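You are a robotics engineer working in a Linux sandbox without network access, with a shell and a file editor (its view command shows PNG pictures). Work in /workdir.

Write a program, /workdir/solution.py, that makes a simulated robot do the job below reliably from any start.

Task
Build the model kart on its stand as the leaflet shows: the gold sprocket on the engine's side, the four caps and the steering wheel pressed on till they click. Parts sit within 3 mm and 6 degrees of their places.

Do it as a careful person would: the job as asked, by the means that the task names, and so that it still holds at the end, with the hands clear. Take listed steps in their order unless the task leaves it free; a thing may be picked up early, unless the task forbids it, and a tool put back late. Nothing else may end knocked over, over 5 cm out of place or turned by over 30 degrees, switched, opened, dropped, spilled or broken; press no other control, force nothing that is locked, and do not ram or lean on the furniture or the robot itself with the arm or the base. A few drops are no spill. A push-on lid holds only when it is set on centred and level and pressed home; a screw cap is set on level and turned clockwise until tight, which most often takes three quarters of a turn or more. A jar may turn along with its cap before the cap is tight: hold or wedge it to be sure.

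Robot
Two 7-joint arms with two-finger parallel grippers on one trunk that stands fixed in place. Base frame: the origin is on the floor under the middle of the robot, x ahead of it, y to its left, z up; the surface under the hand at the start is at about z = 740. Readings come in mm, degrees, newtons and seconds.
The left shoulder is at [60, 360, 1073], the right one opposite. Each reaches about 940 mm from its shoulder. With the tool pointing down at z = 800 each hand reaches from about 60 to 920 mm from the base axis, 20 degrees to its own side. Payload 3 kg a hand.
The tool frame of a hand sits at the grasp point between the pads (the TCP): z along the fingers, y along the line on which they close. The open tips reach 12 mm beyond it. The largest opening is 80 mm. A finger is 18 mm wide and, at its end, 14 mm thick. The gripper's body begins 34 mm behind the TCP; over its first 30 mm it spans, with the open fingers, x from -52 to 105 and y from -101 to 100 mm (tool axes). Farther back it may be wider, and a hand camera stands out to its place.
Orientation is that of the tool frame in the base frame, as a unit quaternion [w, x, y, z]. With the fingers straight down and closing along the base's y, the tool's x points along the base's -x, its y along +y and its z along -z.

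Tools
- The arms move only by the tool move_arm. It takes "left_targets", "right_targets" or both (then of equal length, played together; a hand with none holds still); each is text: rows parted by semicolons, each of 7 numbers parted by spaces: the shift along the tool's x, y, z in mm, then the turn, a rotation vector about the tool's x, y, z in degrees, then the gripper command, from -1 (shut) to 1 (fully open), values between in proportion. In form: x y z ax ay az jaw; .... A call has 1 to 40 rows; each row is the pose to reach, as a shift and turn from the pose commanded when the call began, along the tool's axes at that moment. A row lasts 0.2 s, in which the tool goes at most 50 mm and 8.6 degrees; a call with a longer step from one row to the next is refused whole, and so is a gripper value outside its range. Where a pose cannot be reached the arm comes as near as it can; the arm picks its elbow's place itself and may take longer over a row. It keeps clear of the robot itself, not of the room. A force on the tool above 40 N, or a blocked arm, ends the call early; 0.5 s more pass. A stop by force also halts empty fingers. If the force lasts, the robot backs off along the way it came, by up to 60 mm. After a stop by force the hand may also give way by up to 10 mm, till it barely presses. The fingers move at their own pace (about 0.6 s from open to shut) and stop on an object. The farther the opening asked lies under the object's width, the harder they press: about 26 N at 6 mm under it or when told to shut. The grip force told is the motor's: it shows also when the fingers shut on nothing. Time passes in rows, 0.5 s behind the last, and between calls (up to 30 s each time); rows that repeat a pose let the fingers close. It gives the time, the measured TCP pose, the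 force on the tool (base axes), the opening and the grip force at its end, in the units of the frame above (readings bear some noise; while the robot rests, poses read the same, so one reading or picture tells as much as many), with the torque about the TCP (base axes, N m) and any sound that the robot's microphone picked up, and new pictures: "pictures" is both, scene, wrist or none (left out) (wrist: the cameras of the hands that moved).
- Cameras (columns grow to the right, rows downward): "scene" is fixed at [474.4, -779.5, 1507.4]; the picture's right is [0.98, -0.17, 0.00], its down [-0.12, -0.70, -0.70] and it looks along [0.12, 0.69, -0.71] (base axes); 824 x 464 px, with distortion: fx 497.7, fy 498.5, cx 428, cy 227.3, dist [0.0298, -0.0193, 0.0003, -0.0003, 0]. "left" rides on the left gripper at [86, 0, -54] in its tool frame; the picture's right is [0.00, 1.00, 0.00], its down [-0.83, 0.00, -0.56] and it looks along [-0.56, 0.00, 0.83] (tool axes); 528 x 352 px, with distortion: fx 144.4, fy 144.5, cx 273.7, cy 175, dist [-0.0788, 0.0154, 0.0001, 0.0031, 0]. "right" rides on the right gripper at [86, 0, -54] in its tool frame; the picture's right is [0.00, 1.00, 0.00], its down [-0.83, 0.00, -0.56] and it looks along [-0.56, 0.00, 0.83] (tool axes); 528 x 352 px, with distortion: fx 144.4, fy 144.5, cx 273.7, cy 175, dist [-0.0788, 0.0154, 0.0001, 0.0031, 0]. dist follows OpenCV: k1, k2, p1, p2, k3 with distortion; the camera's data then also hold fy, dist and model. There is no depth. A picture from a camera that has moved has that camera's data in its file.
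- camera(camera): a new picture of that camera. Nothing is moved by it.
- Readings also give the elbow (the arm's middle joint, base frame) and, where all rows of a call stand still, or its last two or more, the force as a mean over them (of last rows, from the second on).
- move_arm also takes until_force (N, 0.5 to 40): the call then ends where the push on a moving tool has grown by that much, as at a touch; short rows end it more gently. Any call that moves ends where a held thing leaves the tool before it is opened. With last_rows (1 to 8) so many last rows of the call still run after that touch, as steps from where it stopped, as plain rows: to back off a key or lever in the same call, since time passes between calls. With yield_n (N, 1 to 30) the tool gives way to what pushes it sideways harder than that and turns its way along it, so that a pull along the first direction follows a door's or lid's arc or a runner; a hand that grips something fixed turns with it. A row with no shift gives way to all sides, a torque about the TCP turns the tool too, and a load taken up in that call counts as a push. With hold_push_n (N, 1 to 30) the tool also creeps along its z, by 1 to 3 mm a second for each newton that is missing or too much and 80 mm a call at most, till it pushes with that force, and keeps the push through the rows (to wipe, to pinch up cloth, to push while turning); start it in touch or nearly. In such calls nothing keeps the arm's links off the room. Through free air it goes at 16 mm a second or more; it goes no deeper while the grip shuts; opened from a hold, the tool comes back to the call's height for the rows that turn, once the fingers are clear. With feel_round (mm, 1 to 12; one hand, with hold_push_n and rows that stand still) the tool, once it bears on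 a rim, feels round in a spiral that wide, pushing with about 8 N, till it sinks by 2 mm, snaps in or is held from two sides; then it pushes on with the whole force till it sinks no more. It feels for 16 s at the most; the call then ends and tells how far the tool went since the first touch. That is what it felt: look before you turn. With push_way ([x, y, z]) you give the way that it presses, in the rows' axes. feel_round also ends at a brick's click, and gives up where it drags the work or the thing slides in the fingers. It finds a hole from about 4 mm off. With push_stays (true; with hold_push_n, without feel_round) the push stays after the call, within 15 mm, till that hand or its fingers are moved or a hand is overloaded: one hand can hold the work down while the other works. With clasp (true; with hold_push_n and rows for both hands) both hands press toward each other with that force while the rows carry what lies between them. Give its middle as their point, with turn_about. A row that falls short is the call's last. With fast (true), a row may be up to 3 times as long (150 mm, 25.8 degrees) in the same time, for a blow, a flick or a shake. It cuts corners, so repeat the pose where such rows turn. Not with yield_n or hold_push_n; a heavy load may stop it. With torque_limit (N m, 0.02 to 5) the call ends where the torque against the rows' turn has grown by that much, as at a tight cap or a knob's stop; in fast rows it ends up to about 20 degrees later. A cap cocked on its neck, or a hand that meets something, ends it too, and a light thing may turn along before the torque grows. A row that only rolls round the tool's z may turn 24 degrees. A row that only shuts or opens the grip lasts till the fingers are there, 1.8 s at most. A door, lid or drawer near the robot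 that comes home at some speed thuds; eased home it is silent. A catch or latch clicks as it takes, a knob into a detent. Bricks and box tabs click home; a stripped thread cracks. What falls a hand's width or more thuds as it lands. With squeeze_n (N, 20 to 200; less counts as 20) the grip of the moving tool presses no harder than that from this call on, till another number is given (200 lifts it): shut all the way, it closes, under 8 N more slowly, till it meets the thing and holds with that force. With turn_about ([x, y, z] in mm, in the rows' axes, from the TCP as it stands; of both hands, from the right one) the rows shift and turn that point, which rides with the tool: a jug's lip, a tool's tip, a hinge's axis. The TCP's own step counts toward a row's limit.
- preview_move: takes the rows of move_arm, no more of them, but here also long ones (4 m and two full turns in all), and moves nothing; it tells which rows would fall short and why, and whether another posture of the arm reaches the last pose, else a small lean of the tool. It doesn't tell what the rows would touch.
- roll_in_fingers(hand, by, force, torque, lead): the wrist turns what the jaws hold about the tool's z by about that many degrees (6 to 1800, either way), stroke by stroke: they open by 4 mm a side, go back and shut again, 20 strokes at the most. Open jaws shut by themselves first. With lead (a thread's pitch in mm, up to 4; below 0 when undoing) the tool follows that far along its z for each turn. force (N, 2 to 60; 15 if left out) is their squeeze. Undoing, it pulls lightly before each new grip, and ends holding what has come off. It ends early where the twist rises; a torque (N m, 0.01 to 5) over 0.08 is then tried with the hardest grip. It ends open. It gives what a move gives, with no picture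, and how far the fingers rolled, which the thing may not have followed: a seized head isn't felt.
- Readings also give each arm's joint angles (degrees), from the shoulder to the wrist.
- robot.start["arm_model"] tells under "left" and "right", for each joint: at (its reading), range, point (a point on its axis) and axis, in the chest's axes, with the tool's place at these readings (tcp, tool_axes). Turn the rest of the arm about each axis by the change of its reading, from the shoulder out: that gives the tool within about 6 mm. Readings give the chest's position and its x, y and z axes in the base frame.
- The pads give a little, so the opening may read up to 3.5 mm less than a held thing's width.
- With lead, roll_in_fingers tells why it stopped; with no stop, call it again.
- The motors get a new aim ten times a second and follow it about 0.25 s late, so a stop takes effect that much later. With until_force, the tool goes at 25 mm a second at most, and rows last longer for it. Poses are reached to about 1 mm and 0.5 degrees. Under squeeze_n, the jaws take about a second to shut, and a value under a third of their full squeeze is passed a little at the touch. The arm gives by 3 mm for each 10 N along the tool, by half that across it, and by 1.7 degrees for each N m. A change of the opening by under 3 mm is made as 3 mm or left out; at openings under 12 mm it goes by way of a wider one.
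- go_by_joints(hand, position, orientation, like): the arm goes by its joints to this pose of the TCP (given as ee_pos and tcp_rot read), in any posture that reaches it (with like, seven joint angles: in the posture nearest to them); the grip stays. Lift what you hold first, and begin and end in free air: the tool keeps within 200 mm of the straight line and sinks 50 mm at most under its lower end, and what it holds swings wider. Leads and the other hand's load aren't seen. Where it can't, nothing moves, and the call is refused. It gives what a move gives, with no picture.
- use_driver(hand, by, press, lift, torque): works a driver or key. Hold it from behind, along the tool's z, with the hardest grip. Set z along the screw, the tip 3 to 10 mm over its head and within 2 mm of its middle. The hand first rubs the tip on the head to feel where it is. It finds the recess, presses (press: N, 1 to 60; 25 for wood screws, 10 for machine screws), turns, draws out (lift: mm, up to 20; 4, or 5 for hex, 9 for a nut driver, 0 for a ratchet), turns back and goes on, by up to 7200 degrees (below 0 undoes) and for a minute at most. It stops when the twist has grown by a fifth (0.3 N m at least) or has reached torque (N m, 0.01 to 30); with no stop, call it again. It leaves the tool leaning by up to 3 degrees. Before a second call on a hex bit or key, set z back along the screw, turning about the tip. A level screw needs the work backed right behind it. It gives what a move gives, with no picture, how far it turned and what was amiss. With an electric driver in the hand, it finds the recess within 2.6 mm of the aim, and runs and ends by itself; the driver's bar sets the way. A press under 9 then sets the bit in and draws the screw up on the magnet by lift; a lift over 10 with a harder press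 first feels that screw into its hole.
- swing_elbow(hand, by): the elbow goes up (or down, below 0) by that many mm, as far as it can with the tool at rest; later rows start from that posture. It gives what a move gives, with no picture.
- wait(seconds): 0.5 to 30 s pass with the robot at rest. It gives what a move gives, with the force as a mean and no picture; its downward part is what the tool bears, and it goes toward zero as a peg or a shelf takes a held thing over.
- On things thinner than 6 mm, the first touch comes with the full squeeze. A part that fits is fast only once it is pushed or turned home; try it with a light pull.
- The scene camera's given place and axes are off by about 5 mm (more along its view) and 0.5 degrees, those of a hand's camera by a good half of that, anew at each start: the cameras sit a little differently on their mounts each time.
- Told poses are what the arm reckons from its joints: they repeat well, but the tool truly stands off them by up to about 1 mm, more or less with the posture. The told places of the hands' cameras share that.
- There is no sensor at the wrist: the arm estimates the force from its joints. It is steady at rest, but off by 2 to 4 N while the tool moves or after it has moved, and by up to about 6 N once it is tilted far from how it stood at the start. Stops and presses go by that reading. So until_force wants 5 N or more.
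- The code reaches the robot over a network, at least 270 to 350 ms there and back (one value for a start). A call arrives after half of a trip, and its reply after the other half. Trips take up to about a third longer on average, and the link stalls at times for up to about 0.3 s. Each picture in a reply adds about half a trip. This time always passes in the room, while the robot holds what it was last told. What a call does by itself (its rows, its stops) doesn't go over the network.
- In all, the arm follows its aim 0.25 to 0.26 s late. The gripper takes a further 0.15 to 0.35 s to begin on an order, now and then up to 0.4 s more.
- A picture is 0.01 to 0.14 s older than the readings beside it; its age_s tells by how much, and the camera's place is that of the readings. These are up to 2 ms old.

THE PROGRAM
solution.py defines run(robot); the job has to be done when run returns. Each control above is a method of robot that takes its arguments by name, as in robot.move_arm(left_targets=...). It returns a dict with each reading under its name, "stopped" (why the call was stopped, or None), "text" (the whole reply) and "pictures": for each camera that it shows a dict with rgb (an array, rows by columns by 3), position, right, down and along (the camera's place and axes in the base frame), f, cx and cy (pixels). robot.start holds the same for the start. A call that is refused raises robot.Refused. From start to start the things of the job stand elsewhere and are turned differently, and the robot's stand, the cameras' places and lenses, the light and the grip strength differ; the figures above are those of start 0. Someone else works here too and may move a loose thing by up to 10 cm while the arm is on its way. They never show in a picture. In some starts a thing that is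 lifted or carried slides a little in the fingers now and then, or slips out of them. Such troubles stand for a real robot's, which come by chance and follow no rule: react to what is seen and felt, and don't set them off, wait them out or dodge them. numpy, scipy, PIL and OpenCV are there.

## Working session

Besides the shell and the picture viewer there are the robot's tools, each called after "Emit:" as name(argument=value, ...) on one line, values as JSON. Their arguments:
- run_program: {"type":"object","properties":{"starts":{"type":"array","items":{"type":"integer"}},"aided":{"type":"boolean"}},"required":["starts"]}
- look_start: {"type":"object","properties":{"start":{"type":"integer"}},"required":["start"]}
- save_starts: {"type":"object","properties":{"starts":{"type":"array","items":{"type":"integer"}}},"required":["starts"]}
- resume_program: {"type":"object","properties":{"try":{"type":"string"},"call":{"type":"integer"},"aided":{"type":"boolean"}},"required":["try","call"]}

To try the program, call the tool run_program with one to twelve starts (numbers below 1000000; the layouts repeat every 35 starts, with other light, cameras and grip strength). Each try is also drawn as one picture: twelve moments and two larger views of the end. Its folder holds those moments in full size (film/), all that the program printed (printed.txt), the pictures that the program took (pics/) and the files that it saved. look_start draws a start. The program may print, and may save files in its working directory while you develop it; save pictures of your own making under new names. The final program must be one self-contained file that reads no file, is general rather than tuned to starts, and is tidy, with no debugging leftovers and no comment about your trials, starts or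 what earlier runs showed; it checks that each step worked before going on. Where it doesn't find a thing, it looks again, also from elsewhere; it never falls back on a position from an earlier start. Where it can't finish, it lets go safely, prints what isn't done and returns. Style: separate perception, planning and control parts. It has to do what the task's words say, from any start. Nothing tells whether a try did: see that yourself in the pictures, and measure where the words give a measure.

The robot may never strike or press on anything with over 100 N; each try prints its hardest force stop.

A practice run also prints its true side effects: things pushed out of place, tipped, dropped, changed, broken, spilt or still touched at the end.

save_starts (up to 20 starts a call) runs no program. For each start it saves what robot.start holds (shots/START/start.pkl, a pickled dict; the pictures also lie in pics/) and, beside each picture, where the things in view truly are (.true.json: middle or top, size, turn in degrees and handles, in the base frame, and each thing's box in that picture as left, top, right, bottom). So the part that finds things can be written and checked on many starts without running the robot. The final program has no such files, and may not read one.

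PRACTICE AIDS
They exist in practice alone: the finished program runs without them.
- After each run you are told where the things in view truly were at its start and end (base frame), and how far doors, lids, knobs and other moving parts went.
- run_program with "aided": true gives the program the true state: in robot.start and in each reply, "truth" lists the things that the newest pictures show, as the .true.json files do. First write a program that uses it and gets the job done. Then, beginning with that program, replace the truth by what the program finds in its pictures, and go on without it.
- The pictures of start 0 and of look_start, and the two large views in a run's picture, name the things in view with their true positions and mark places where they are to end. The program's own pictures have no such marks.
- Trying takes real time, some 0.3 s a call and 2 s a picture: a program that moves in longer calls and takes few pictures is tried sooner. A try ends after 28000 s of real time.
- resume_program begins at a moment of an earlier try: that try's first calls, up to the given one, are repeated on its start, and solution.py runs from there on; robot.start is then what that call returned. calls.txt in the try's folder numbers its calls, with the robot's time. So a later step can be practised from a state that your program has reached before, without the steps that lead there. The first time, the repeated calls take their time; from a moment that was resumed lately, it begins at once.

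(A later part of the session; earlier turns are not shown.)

View /workdir/v/m0.png

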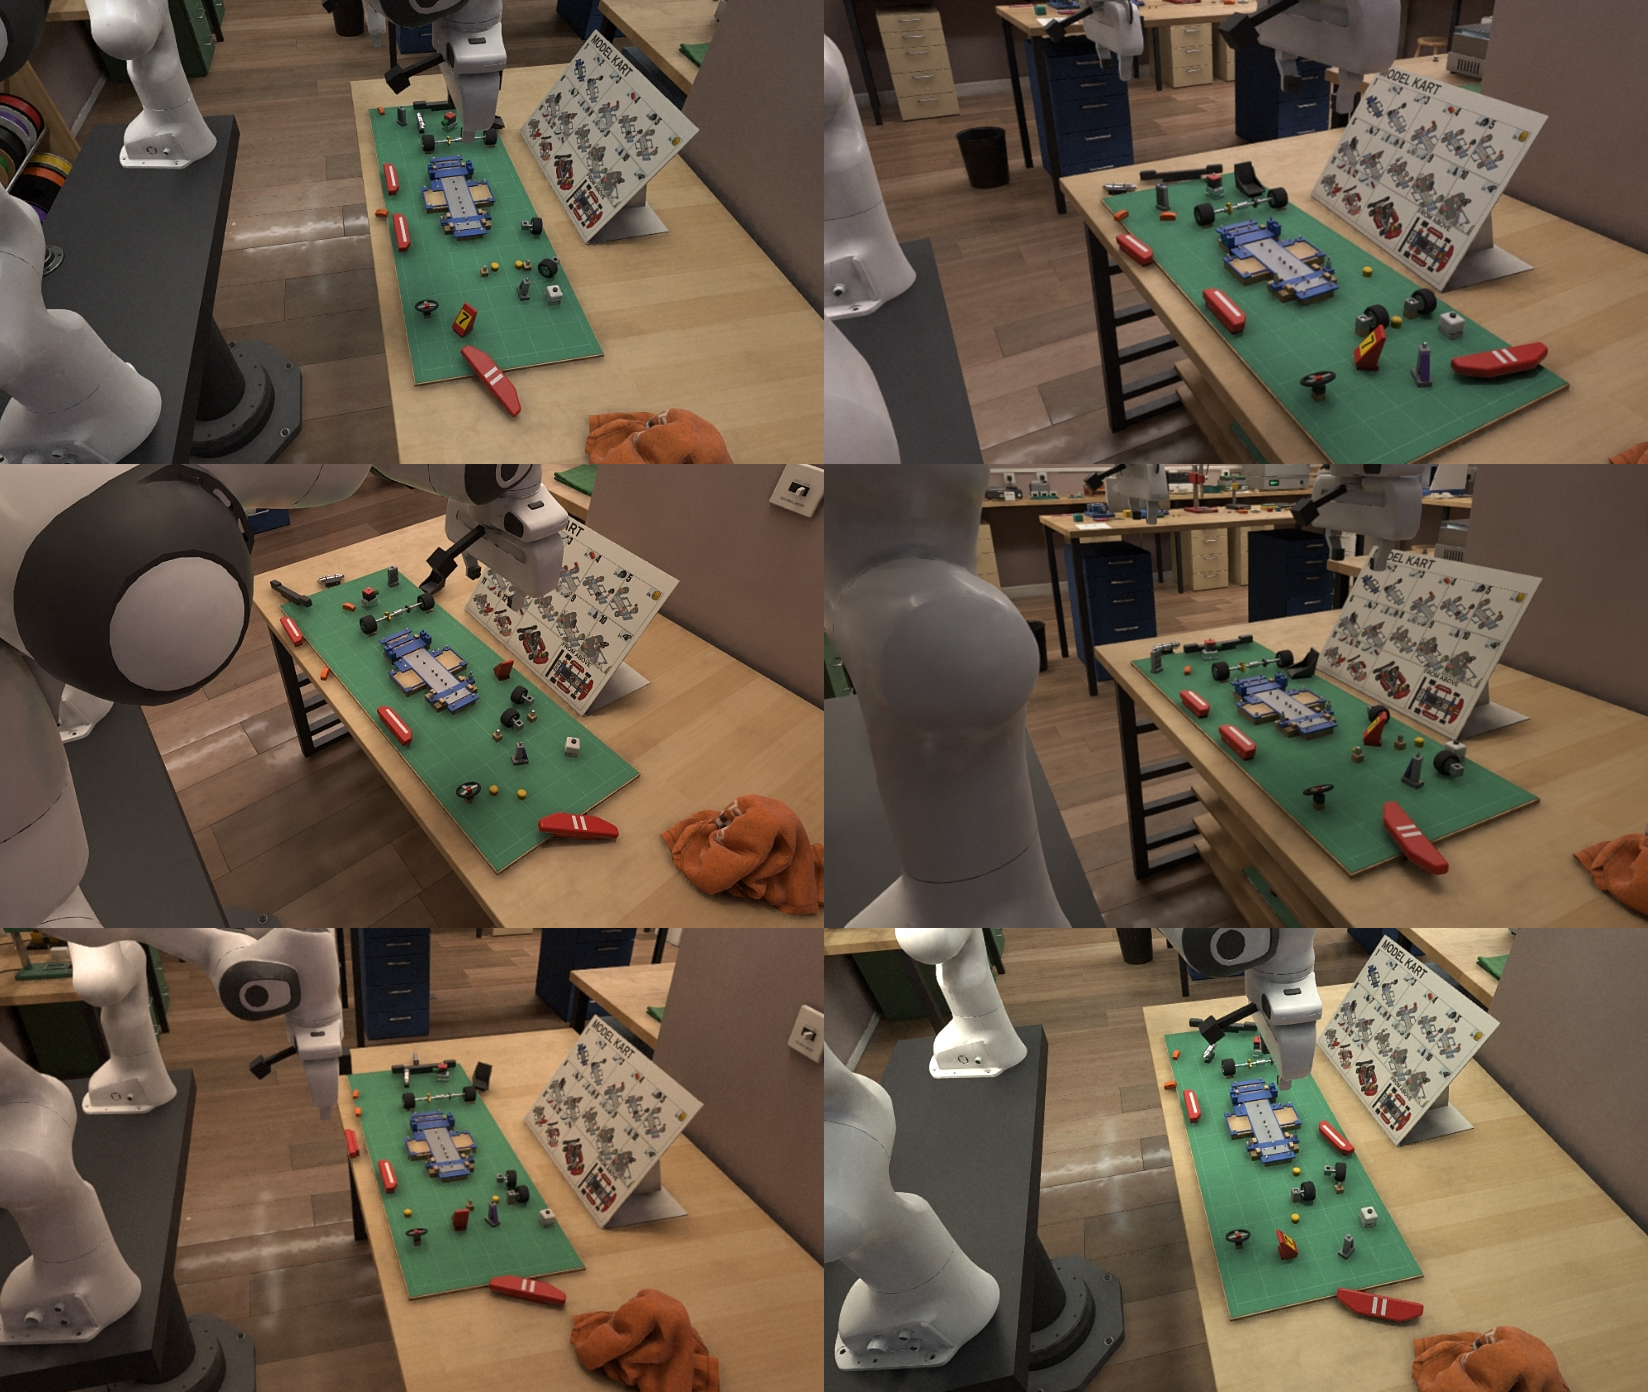

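```bash
cd /workdir; python3 -c "
import json,collections
for s in range(20):
    seen={}
    for c in ['scene','left','right']:
        d=json.load(open(f'shots/{s}/pics/000_{c}.true.json'))
        for t in d['things']:
            key=(t['name'],tuple(t.get('centre',t.get('top',[]))))
            seen[key]=t
    if s<4:
        print('start',s)
        for k,t in sorted(seen.items()):
            print('  ',{a:b for a,b in t.items() if a!='box'})
    else:
        print(s,collections.Counter(k[0] for k in seen))
"
```

```text
start 0
   {'name': 'axle cap', 'centre': [521.0, 19.0, 753.0], 'size': [30.0, 12.0, 13.0], 'yaw': 146.0, 'tilt': 26, 'foot_top_z': [740.0, 766.0]}
   {'name': 'kart engine', 'centre': [732.0, 312.0, 772.0], 'size': [44.0, 24.0, 45.0], 'yaw': -149.0, 'tilt': 0, 'foot_top_z': [750.0, 795.0]}
   {'name': 'kart front wheel', 'centre': [826.0, -88.0, 768.0], 'size': [36.0, 41.0, 36.0], 'yaw': -103.0, 'tilt': 0, 'foot_top_z': [750.0, 786.0]}
   {'name': 'kart front wheel', 'centre': [829.0, -199.0, 768.0], 'size': [36.0, 41.0, 36.0], 'yaw': 125.0, 'tilt': 0, 'foot_top_z': [750.0, 786.0]}
   {'name': 'kart fuel tank', 'centre': [811.0, -265.0, 766.0], 'size': [26.0, 24.0, 32.0], 'yaw': -90.0, 'tilt': 0, 'foot_top_z': [750.0, 782.0]}
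   {'name': 'kart radiator', 'centre': [613.0, 359.0, 775.0], 'size': [16.0, 26.0, 50.0], 'yaw': 28.0, 'tilt': 0, 'foot_top_z': [750.0, 800.0]}
   {'name': 'kart rear axle', 'centre': [743.0, 235.0, 770.0], 'size': [40.0, 188.0, 40.0], 'yaw': -90.0, 'tilt': 0, 'foot_top_z': [750.0, 790.0]}
   {'name': 'kart rear bumper', 'centre': [745.0, 415.0, 764.0], 'size': [18.0, 184.0, 28.0], 'yaw': -90.0, 'tilt': 0, 'foot_top_z': [750.0, 778.0]}
   {'name': 'kart seat', 'centre': [848.0, 308.0, 779.0], 'size': [64.0, 45.0, 58.0], 'yaw': -4.0, 'tilt': 0, 'foot_top_z': [750.0, 808.0]}
   {'name': 'kart silencer', 'centre': [659.0, 326.0, 766.0], 'size': [18.0, 72.0, 33.0], 'yaw': 0.0, 'tilt': 0, 'foot_top_z': [750.0, 783.0]}
   {'name': 'kingpin cap', 'centre': [724.0, -175.0, 756.0], 'size': [15.0, 15.0, 12.0], 'yaw': 73.0, 'tilt': 0, 'foot_top_z': [750.0, 762.0]}
   {'name': 'nose cone', 'centre': [657.0, -405.0, 759.0], 'size': [33.0, 132.0, 23.0], 'yaw': 27.0, 'tilt': 11, 'foot_top_z': [734.0, 783.0]}
   {'name': 'number panel', 'centre': [632.0, -301.0, 777.0], 'size': [35.0, 28.0, 54.0], 'yaw': -146.0, 'tilt': 0, 'foot_top_z': [750.0, 804.0]}
   {'name': 'side pod', 'centre': [555.0, -58.0, 761.0], 'size': [102.0, 27.0, 23.0], 'yaw': -90.0, 'tilt': 0, 'foot_top_z': [750.0, 773.0]}
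   {'name': 'side pod', 'centre': [556.0, 118.0, 761.0], 'size': [102.0, 27.0, 23.0], 'yaw': -90.0, 'tilt': 0, 'foot_top_z': [750.0, 773.0]}
   {'name': 'steering column', 'centre': [760.0, -245.0, 776.0], 'size': [28.0, 18.0, 53.0], 'yaw': 88.0, 'tilt': 0, 'foot_top_z': [750.0, 803.0]}
start 1
   {'name': 'axle cap', 'centre': [486.0, 385.0, 756.0], 'size': [30.0, 12.0, 13.0], 'yaw': 30.0, 'tilt': 0, 'foot_top_z': [750.0, 763.0]}
   {'name': 'kart engine', 'centre': [687.0, 397.0, 772.0], 'size': [44.0, 24.0, 45.0], 'yaw': 100.0, 'tilt': 0, 'foot_top_z': [750.0, 795.0]}
   {'name': 'kart front wheel', 'centre': [663.0, -135.0, 769.0], 'size': [36.0, 41.0, 36.0], 'yaw': -90.0, 'tilt': 3, 'foot_top_z': [750.0, 787.0]}
   {'name': 'kart front wheel', 'centre': [750.0, -135.0, 769.0], 'size': [36.0, 41.0, 36.0], 'yaw': -90.0, 'tilt': 3, 'foot_top_z': [750.0, 787.0]}
   {'name': 'kart fuel tank', 'centre': [757.0, -193.0, 766.0], 'size': [26.0, 24.0, 32.0], 'yaw': -96.0, 'tilt': 0, 'foot_top_z': [750.0, 782.0]}
   {'name': 'kart radiator', 'centre': [571.0, 386.0, 775.0], 'size': [16.0, 26.0, 50.0], 'yaw': 18.0, 'tilt': 0, 'foot_top_z': [750.0, 800.0]}
   {'name': 'kart rear axle', 'centre': [693.0, 285.0, 770.0], 'size': [40.0, 188.0, 40.0], 'yaw': -90.0, 'tilt': 0, 'foot_top_z': [750.0, 790.0]}
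   {'name': 'kart rear bumper', 'centre': [671.0, 522.0, 760.0], 'size': [18.0, 184.0, 28.0], 'yaw': 58.0, 'tilt': 12, 'foot_top_z': [734.0, 785.0]}
   {'name': 'kart seat', 'centre': [761.0, 377.0, 779.0], 'size': [64.0, 45.0, 58.0], 'yaw': -90.0, 'tilt': 0, 'foot_top_z': [750.0, 808.0]}
   {'name': 'kart silencer', 'centre': [530.0, 531.0, 748.0], 'size': [18.0, 72.0, 33.0], 'yaw': -123.0, 'tilt': 85, 'foot_top_z': [738.0, 759.0]}
   {'name': 'kingpin cap', 'centre': [758.0, -13.0, 756.0], 'size': [15.0, 15.0, 12.0], 'yaw': -43.0, 'tilt': 0, 'foot_top_z': [750.0, 762.0]}
   {'name': 'nose cone', 'centre': [754.0, -283.0, 761.0], 'size': [33.0, 132.0, 23.0], 'yaw': -104.0, 'tilt': 0, 'foot_top_z': [750.0, 773.0]}
   {'name': 'number panel', 'centre': [614.0, -192.0, 777.0], 'size': [35.0, 28.0, 54.0], 'yaw': 147.0, 'tilt': 0, 'foot_top_z': [750.0, 804.0]}
   {'name': 'side pod', 'centre': [465.0, 245.0, 753.0], 'size': [102.0, 27.0, 23.0], 'yaw': -82.0, 'tilt': 5, 'foot_top_z': [740.0, 765.0]}
   {'name': 'side pod', 'centre': [506.0, -8.0, 761.0], 'size': [102.0, 27.0, 23.0], 'yaw': -90.0, 'tilt': 0, 'foot_top_z': [750.0, 773.0]}
   {'name': 'steering column', 'centre': [653.0, -247.0, 776.0], 'size': [28.0, 18.0, 53.0], 'yaw': -114.0, 'tilt': 0, 'foot_top_z': [750.0, 803.0]}
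start 2
   {'name': 'axle cap', 'centre': [515.0, 166.0, 747.0], 'size': [30.0, 12.0, 13.0], 'yaw': -132.0, 'tilt': 0, 'foot_top_z': [740.0, 753.0]}
   {'name': 'kart engine', 'centre': [720.0, 323.0, 772.0], 'size': [44.0, 24.0, 45.0], 'yaw': 12.0, 'tilt': 0, 'foot_top_z': [750.0, 795.0]}
   {'name': 'kart front wheel', 'centre': [743.0, -180.0, 768.0], 'size': [36.0, 41.0, 36.0], 'yaw': 2.0, 'tilt': 0, 'foot_top_z': [750.0, 786.0]}
   {'name': 'kart front wheel', 'centre': [801.0, -143.0, 768.0], 'size': [36.0, 41.0, 36.0], 'yaw': 14.0, 'tilt': 0, 'foot_top_z': [750.0, 786.0]}
   {'name': 'kart fuel tank', 'centre': [792.0, -285.0, 766.0], 'size': [26.0, 24.0, 32.0], 'yaw': -137.0, 'tilt': 0, 'foot_top_z': [750.0, 782.0]}
   {'name': 'kart radiator', 'centre': [812.0, 368.0, 775.0], 'size': [16.0, 26.0, 50.0], 'yaw': -91.0, 'tilt': 0, 'foot_top_z': [750.0, 800.0]}
   {'name': 'kart rear axle', 'centre': [743.0, 235.0, 770.0], 'size': [40.0, 188.0, 40.0], 'yaw': -90.0, 'tilt': 0, 'foot_top_z': [750.0, 790.0]}
   {'name': 'kart rear bumper', 'centre': [569.0, 458.0, 763.0], 'size': [18.0, 184.0, 28.0], 'yaw': 7.0, 'tilt': 10, 'foot_top_z': [732.0, 793.0]}
   {'name': 'kart seat', 'centre': [893.0, 304.0, 770.0], 'size': [64.0, 45.0, 58.0], 'yaw': -168.0, 'tilt': 3, 'foot_top_z': [739.0, 800.0]}
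   {'name': 'kart silencer', 'centre': [690.0, 479.0, 748.0], 'size': [18.0, 72.0, 33.0], 'yaw': -104.0, 'tilt': 85, 'foot_top_z': [738.0, 759.0]}
   {'name': 'kingpin cap', 'centre': [652.0, -307.0, 756.0], 'size': [15.0, 15.0, 12.0], 'yaw': -147.0, 'tilt': 0, 'foot_top_z': [750.0, 762.0]}
   {'name': 'nose cone', 'centre': [683.0, -403.0, 758.0], 'size': [33.0, 132.0, 23.0], 'yaw': 57.0, 'tilt': 11, 'foot_top_z': [734.0, 782.0]}
   {'name': 'number panel', 'centre': [820.0, -58.0, 777.0], 'size': [35.0, 28.0, 54.0], 'yaw': 75.0, 'tilt': 0, 'foot_top_z': [750.0, 804.0]}
   {'name': 'side pod', 'centre': [516.0, 330.0, 753.0], 'size': [102.0, 27.0, 23.0], 'yaw': -95.0, 'tilt': 5, 'foot_top_z': [740.0, 765.0]}
   {'name': 'side pod', 'centre': [555.0, -58.0, 761.0], 'size': [102.0, 27.0, 23.0], 'yaw': -90.0, 'tilt': 0, 'foot_top_z': [750.0, 773.0]}
   {'name': 'steering column', 'centre': [700.0, -248.0, 776.0], 'size': [28.0, 18.0, 53.0], 'yaw': -26.0, 'tilt': 0, 'foot_top_z': [750.0, 803.0]}
start 3
   {'name': 'axle cap', 'centre': [517.0, 257.0, 756.0], 'size': [30.0, 12.0, 13.0], 'yaw': -119.0, 'tilt': 0, 'foot_top_z': [750.0, 763.0]}
   {'name': 'kart engine', 'centre': [604.0, 316.0, 772.0], 'size': [44.0, 24.0, 45.0], 'yaw': -12.0, 'tilt': 0, 'foot_top_z': [750.0, 795.0]}
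   {'name': 'kart front wheel', 'centre': [691.0, -338.0, 768.0], 'size': [36.0, 41.0, 36.0], 'yaw': -10.0, 'tilt': 0, 'foot_top_z': [750.0, 786.0]}
   {'name': 'kart front wheel', 'centre': [716.0, -140.0, 768.0], 'size': [36.0, 41.0, 36.0], 'yaw': 170.0, 'tilt': 0, 'foot_top_z': [750.0, 786.0]}
   {'name': 'kart fuel tank', 'centre': [737.0, -303.0, 766.0], 'size': [26.0, 24.0, 32.0], 'yaw': -91.0, 'tilt': 0, 'foot_top_z': [750.0, 782.0]}
   {'name': 'kart radiator', 'centre': [460.0, 298.0, 775.0], 'size': [16.0, 26.0, 50.0], 'yaw': -56.0, 'tilt': 0, 'foot_top_z': [750.0, 800.0]}
   {'name': 'kart rear axle', 'centre': [643.0, 185.0, 770.0], 'size': [40.0, 188.0, 40.0], 'yaw': -90.0, 'tilt': 0, 'foot_top_z': [750.0, 790.0]}
   {'name': 'kart rear bumper', 'centre': [645.0, 365.0, 764.0], 'size': [18.0, 184.0, 28.0], 'yaw': -90.0, 'tilt': 0, 'foot_top_z': [750.0, 778.0]}
   {'name': 'kart seat', 'centre': [727.0, 119.0, 779.0], 'size': [64.0, 45.0, 58.0], 'yaw': 168.0, 'tilt': 0, 'foot_top_z': [750.0, 808.0]}
   {'name': 'kart silencer', 'centre': [527.0, 415.0, 756.0], 'size': [18.0, 72.0, 33.0], 'yaw': -86.0, 'tilt': 0, 'foot_top_z': [740.0, 773.0]}
   {'name': 'kingpin cap', 'centre': [611.0, -220.0, 756.0], 'size': [15.0, 15.0, 12.0], 'yaw': 150.0, 'tilt': 0, 'foot_top_z': [750.0, 762.0]}
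   {'name': 'nose cone', 'centre': [521.0, -433.0, 761.0], 'size': [33.0, 132.0, 23.0], 'yaw': 165.0, 'tilt': 0, 'foot_top_z': [750.0, 773.0]}
   {'name': 'number panel', 'centre': [661.0, -200.0, 777.0], 'size': [35.0, 28.0, 54.0], 'yaw': 139.0, 'tilt': 0, 'foot_top_z': [750.0, 804.0]}
   {'name': 'side pod', 'centre': [455.0, -108.0, 761.0], 'size': [102.0, 27.0, 23.0], 'yaw': -90.0, 'tilt': 0, 'foot_top_z': [750.0, 773.0]}
   {'name': 'side pod', 'centre': [456.0, 68.0, 761.0], 'size': [102.0, 27.0, 23.0], 'yaw': -90.0, 'tilt': 0, 'foot_top_z': [750.0, 773.0]}
   {'name': 'steering column', 'centre': [628.0, -327.0, 776.0], 'size': [28.0, 18.0, 53.0], 'yaw': 100.0, 'tilt': 0, 'foot_top_z': [750.0, 803.0]}
4 Counter({'kart front wheel': 2, 'side pod': 2, 'kart rear axle': 1, 'kart seat': 1, 'kart engine': 1, 'kart radiator': 1, 'kart silencer': 1, 'steering column': 1, 'kart fuel tank': 1, 'number panel': 1, 'nose cone': 1, 'kart rear bumper': 1, 'axle cap': 1, 'kingpin cap': 1})
5 Counter({'kart front wheel': 2, 'side pod': 2, 'kart rear axle': 1, 'kart seat': 1, 'kart engine': 1, 'kart radiator': 1, 'kart silencer': 1, 'steering column': 1, 'kart fuel tank': 1, 'number panel': 1, 'nose cone': 1, 'kart rear bumper': 1, 'axle cap': 1, 'kingpin cap': 1})
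6 Counter({'kart front wheel': 2, 'side pod': 2, 'kart rear axle': 1, 'kart seat': 1, 'kart engine': 1, 'kart radiator': 1, 'kart silencer': 1, 'steering column': 1, 'kart fuel tank': 1, 'number panel': 1, 'nose cone': 1, 'kart rear bumper': 1, 'axle cap': 1, 'kingpin cap': 1})
7 Counter({'kart front wheel': 2, 'side pod': 2, 'kart rear axle': 1, 'kart seat': 1, 'kart engine': 1, 'kart radiator': 1, 'kart silencer': 1, 'steering column': 1, 'kart fuel tank': 1, 'number panel': 1, 'nose cone': 1, 'kart rear bumper': 1, 'axle cap': 1, 'kingpin cap': 1})
8 Counter({'kart front wheel': 2, 'side pod': 2, 'kart rear axle': 1, 'kart seat': 1, 'kart engine': 1, 'kart radiator': 1, 'kart silencer': 1, 'steering column': 1, 'kart fuel tank': 1, 'number panel': 1, 'nose cone': 1, 'kart rear bumper': 1, 'axle cap': 1, 'kingpin cap': 1})
9 Counter({'kart front wheel': 2, 'side pod': 2, 'kart rear axle': 1, 'kart seat': 1, 'kart engine': 1, 'kart radiator': 1, 'kart silencer': 1, 'steering column': 1, 'kart fuel tank': 1, 'number panel': 1, 'nose cone': 1, 'kart rear bumper': 1, 'axle cap': 1, 'kingpin cap': 1})
10 Counter({'kart front wheel': 2, 'side pod': 2, 'kart rear axle': 1, 'kart seat': 1, 'kart engine': 1, 'kart radiator': 1, 'kart silencer': 1, 'steering column': 1, 'kart fuel tank': 1, 'number panel': 1, 'nose cone': 1, 'kart rear bumper': 1, 'axle cap': 1, 'kingpin cap': 1})
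11 Counter({'kart front wheel': 2, 'side pod': 2, 'kart rear axle': 1, 'kart seat': 1, 'kart engine': 1, 'kart radiator': 1, 'kart silencer': 1, 'steering column': 1, 'kart fuel tank': 1, 'number panel': 1, 'nose cone': 1, 'kart rear bumper': 1, 'axle cap': 1, 'kingpin cap': 1})
12 Counter({'kart front wheel': 2, 'side pod': 2, 'kart rear axle': 1, 'kart seat': 1, 'kart engine': 1, 'kart radiator': 1, 'kart silencer': 1, 'steering column': 1, 'kart fuel tank': 1, 'number panel': 1, 'nose cone': 1, 'kart rear bumper': 1, 'axle cap': 1, 'kingpin cap': 1})
13 Counter({'kart front wheel': 2, 'side pod': 2, 'kart rear axle': 1, 'kart seat': 1, 'kart engine': 1, 'kart radiator': 1, 'kart silencer': 1, 'steering column': 1, 'kart fuel tank': 1, 'number panel': 1, 'nose cone': 1, 'kart rear bumper': 1, 'axle cap': 1, 'kingpin cap': 1})
14 Counter({'kart front wheel': 2, 'side pod': 2, 'kart rear axle': 1, 'kart seat': 1, 'kart engine': 1, 'kart radiator': 1, 'kart silencer': 1, 'steering column': 1, 'kart fuel tank': 1, 'number panel': 1, 'nose cone': 1, 'kart rear bumper': 1, 'axle cap': 1, 'kingpin cap': 1})
15 Counter({'kart front wheel': 2, 'side pod': 2, 'kart rear axle': 1, 'kart seat': 1, 'kart engine': 1, 'kart radiator': 1, 'kart silencer': 1, 'steering column': 1, 'kart fuel tank': 1, 'number panel': 1, 'nose cone': 1, 'kart rear bumper': 1, 'axle cap': 1, 'kingpin cap': 1})
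16 Counter({'kart front wheel': 2, 'side pod': 2, 'kart rear axle': 1, 'kart seat': 1, 'kart engine': 1, 'kart radiator': 1, 'kart silencer': 1, 'steering column': 1, 'kart fuel tank': 1, 'number panel': 1, 'nose cone': 1, 'kart rear bumper': 1, 'axle cap': 1, 'kingpin cap': 1})
17 Counter({'kart front wheel': 2, 'side pod': 2, 'kart rear axle': 1, 'kart seat': 1, 'kart engine': 1, 'kart radiator': 1, 'kart silencer': 1, 'steering column': 1, 'kart fuel tank': 1, 'number panel': 1, 'nose cone': 1, 'kart rear bumper': 1, 'axle cap': 1, 'kingpin cap': 1})
18 Counter({'kart front wheel': 2, 'side pod': 2, 'kart rear axle': 1, 'kart seat': 1, 'kart engine': 1, 'kart radiator': 1, 'kart silencer': 1, 'steering column': 1, 'kart fuel tank': 1, 'number panel': 1, 'nose cone': 1, 'kart rear bumper': 1, 'axle cap': 1, 'kingpin cap': 1})
19 Counter({'kart front wheel': 2, 'side pod': 2, 'kart rear axle': 1, 'kart seat': 1, 'kart engine': 1, 'kart radiator': 1, 'kart silencer': 1, 'steering column': 1, 'kart fuel tank': 1, 'number panel': 1, 'nose cone': 1, 'kart rear bumper': 1, 'axle cap': 1, 'kingpin cap': 1})
```

View /workdir/v/m1.png

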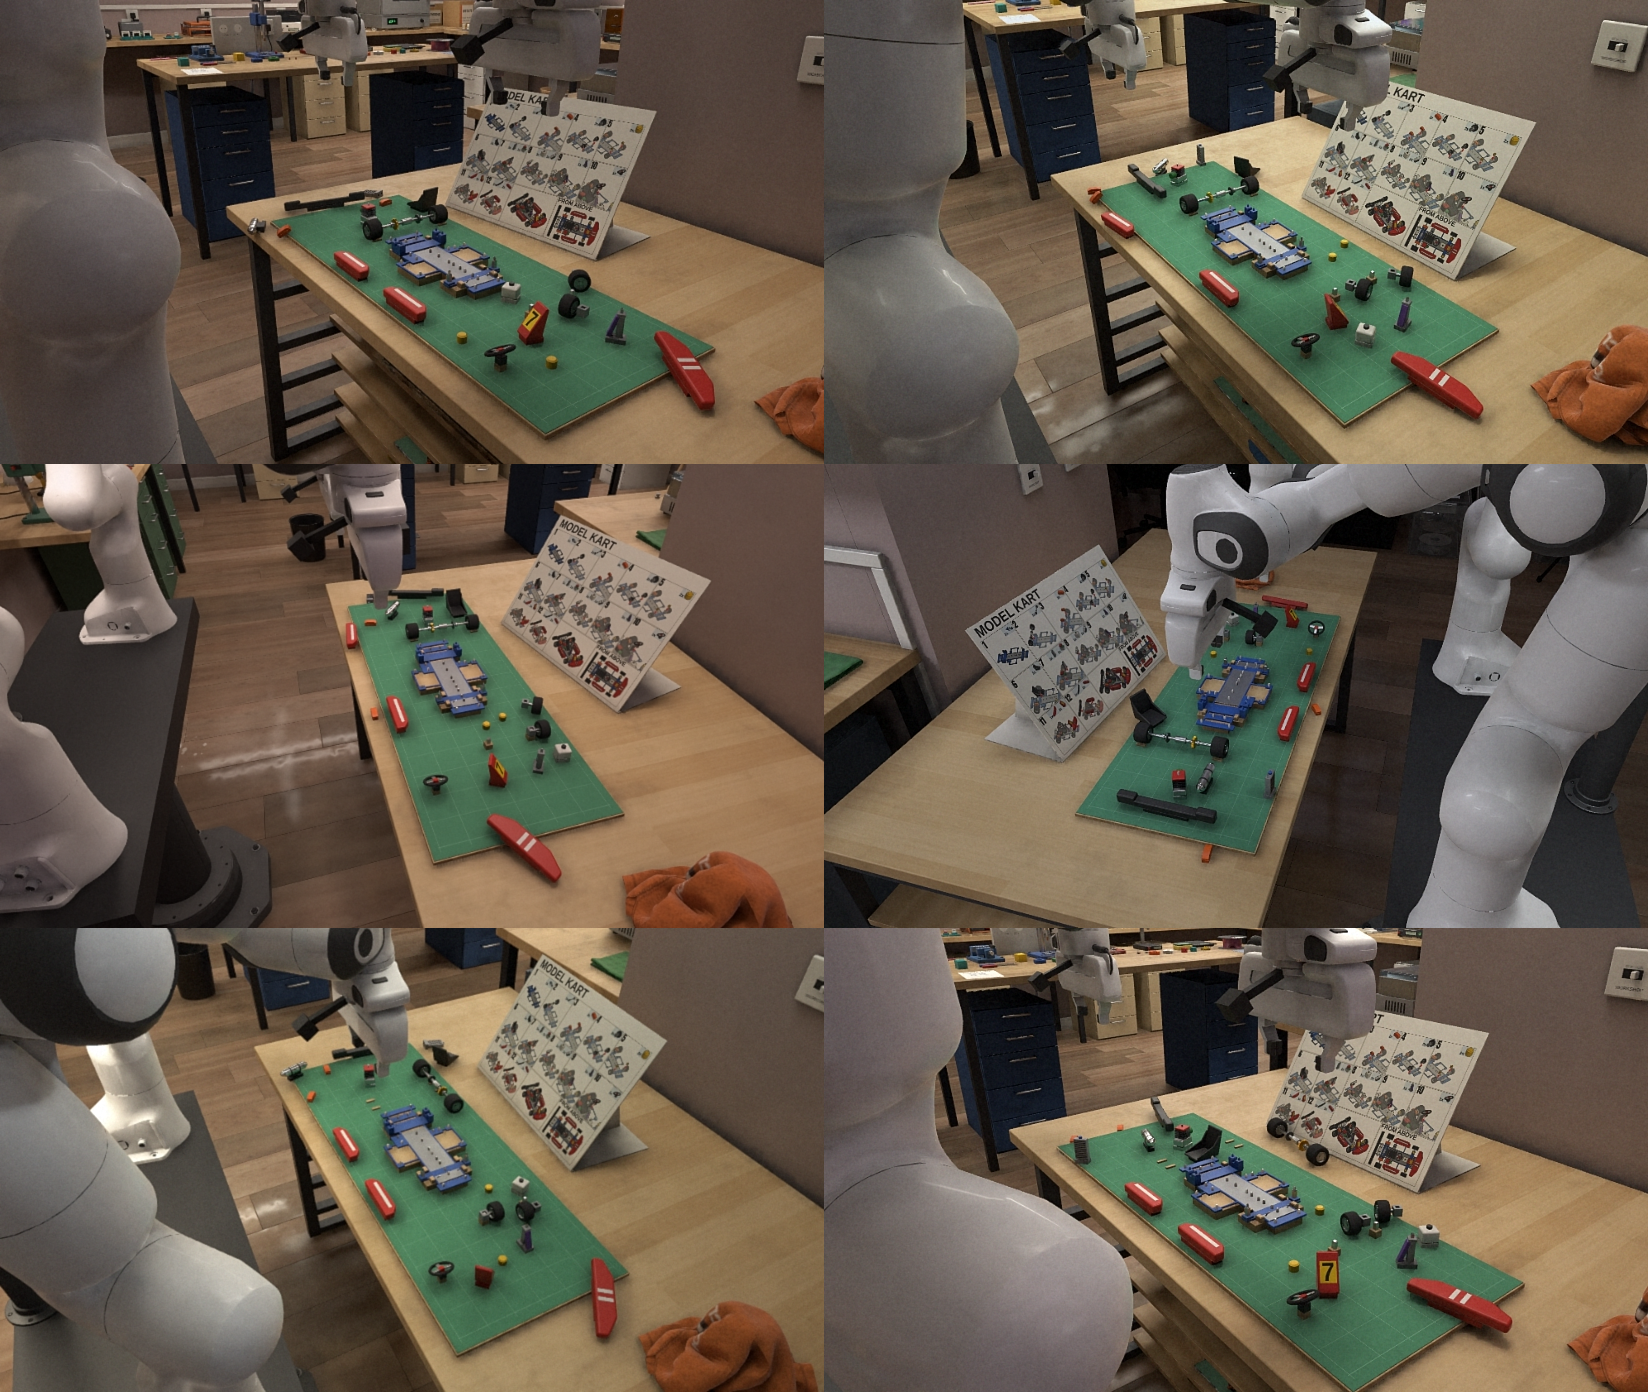

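Emit:
save_starts(starts=[20,21,22,23,24,25,26,27,28,29,30,31,32,33,34])

```text
shots/20: start.pkl, pics/000_scene.true.json, pics/000_right.true.json, pics/000_left.true.json
shots/21: start.pkl, pics/000_scene.true.json, pics/000_right.true.json, pics/000_left.true.json
shots/22: start.pkl, pics/000_scene.true.json, pics/000_right.true.json, pics/000_left.true.json
shots/23: start.pkl, pics/000_scene.true.json, pics/000_right.true.json, pics/000_left.true.json
shots/24: start.pkl, pics/000_scene.true.json, pics/000_right.true.json, pics/000_left.true.json
shots/25: start.pkl, pics/000_scene.true.json, pics/000_right.true.json, pics/000_left.true.json
shots/26: start.pkl, pics/000_scene.true.json, pics/000_right.true.json, pics/000_left.true.json
shots/27: start.pkl, pics/000_scene.true.json, pics/000_right.true.json, pics/000_left.true.json
shots/28: start.pkl, pics/000_scene.true.json, pics/000_right.true.json, pics/000_left.true.json
shots/29: start.pkl, pics/000_scene.true.json, pics/000_right.true.json, pics/000_left.true.json
shots/30: start.pkl, pics/000_scene.true.json, pics/000_right.true.json, pics/000_left.true.json
shots/31: start.pkl, pics/000_scene.true.json, pics/000_right.true.json, pics/000_left.true.json
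shots/32: start.pkl, pics/000_scene.true.json, pics/000_right.true.json, pics/000_left.true.json
shots/33: start.pkl, pics/000_scene.true.json, pics/000_right.true.json, pics/000_left.true.json
shots/34: start.pkl, pics/000_scene.true.json, pics/000_right.true.json, pics/000_left.true.json
```

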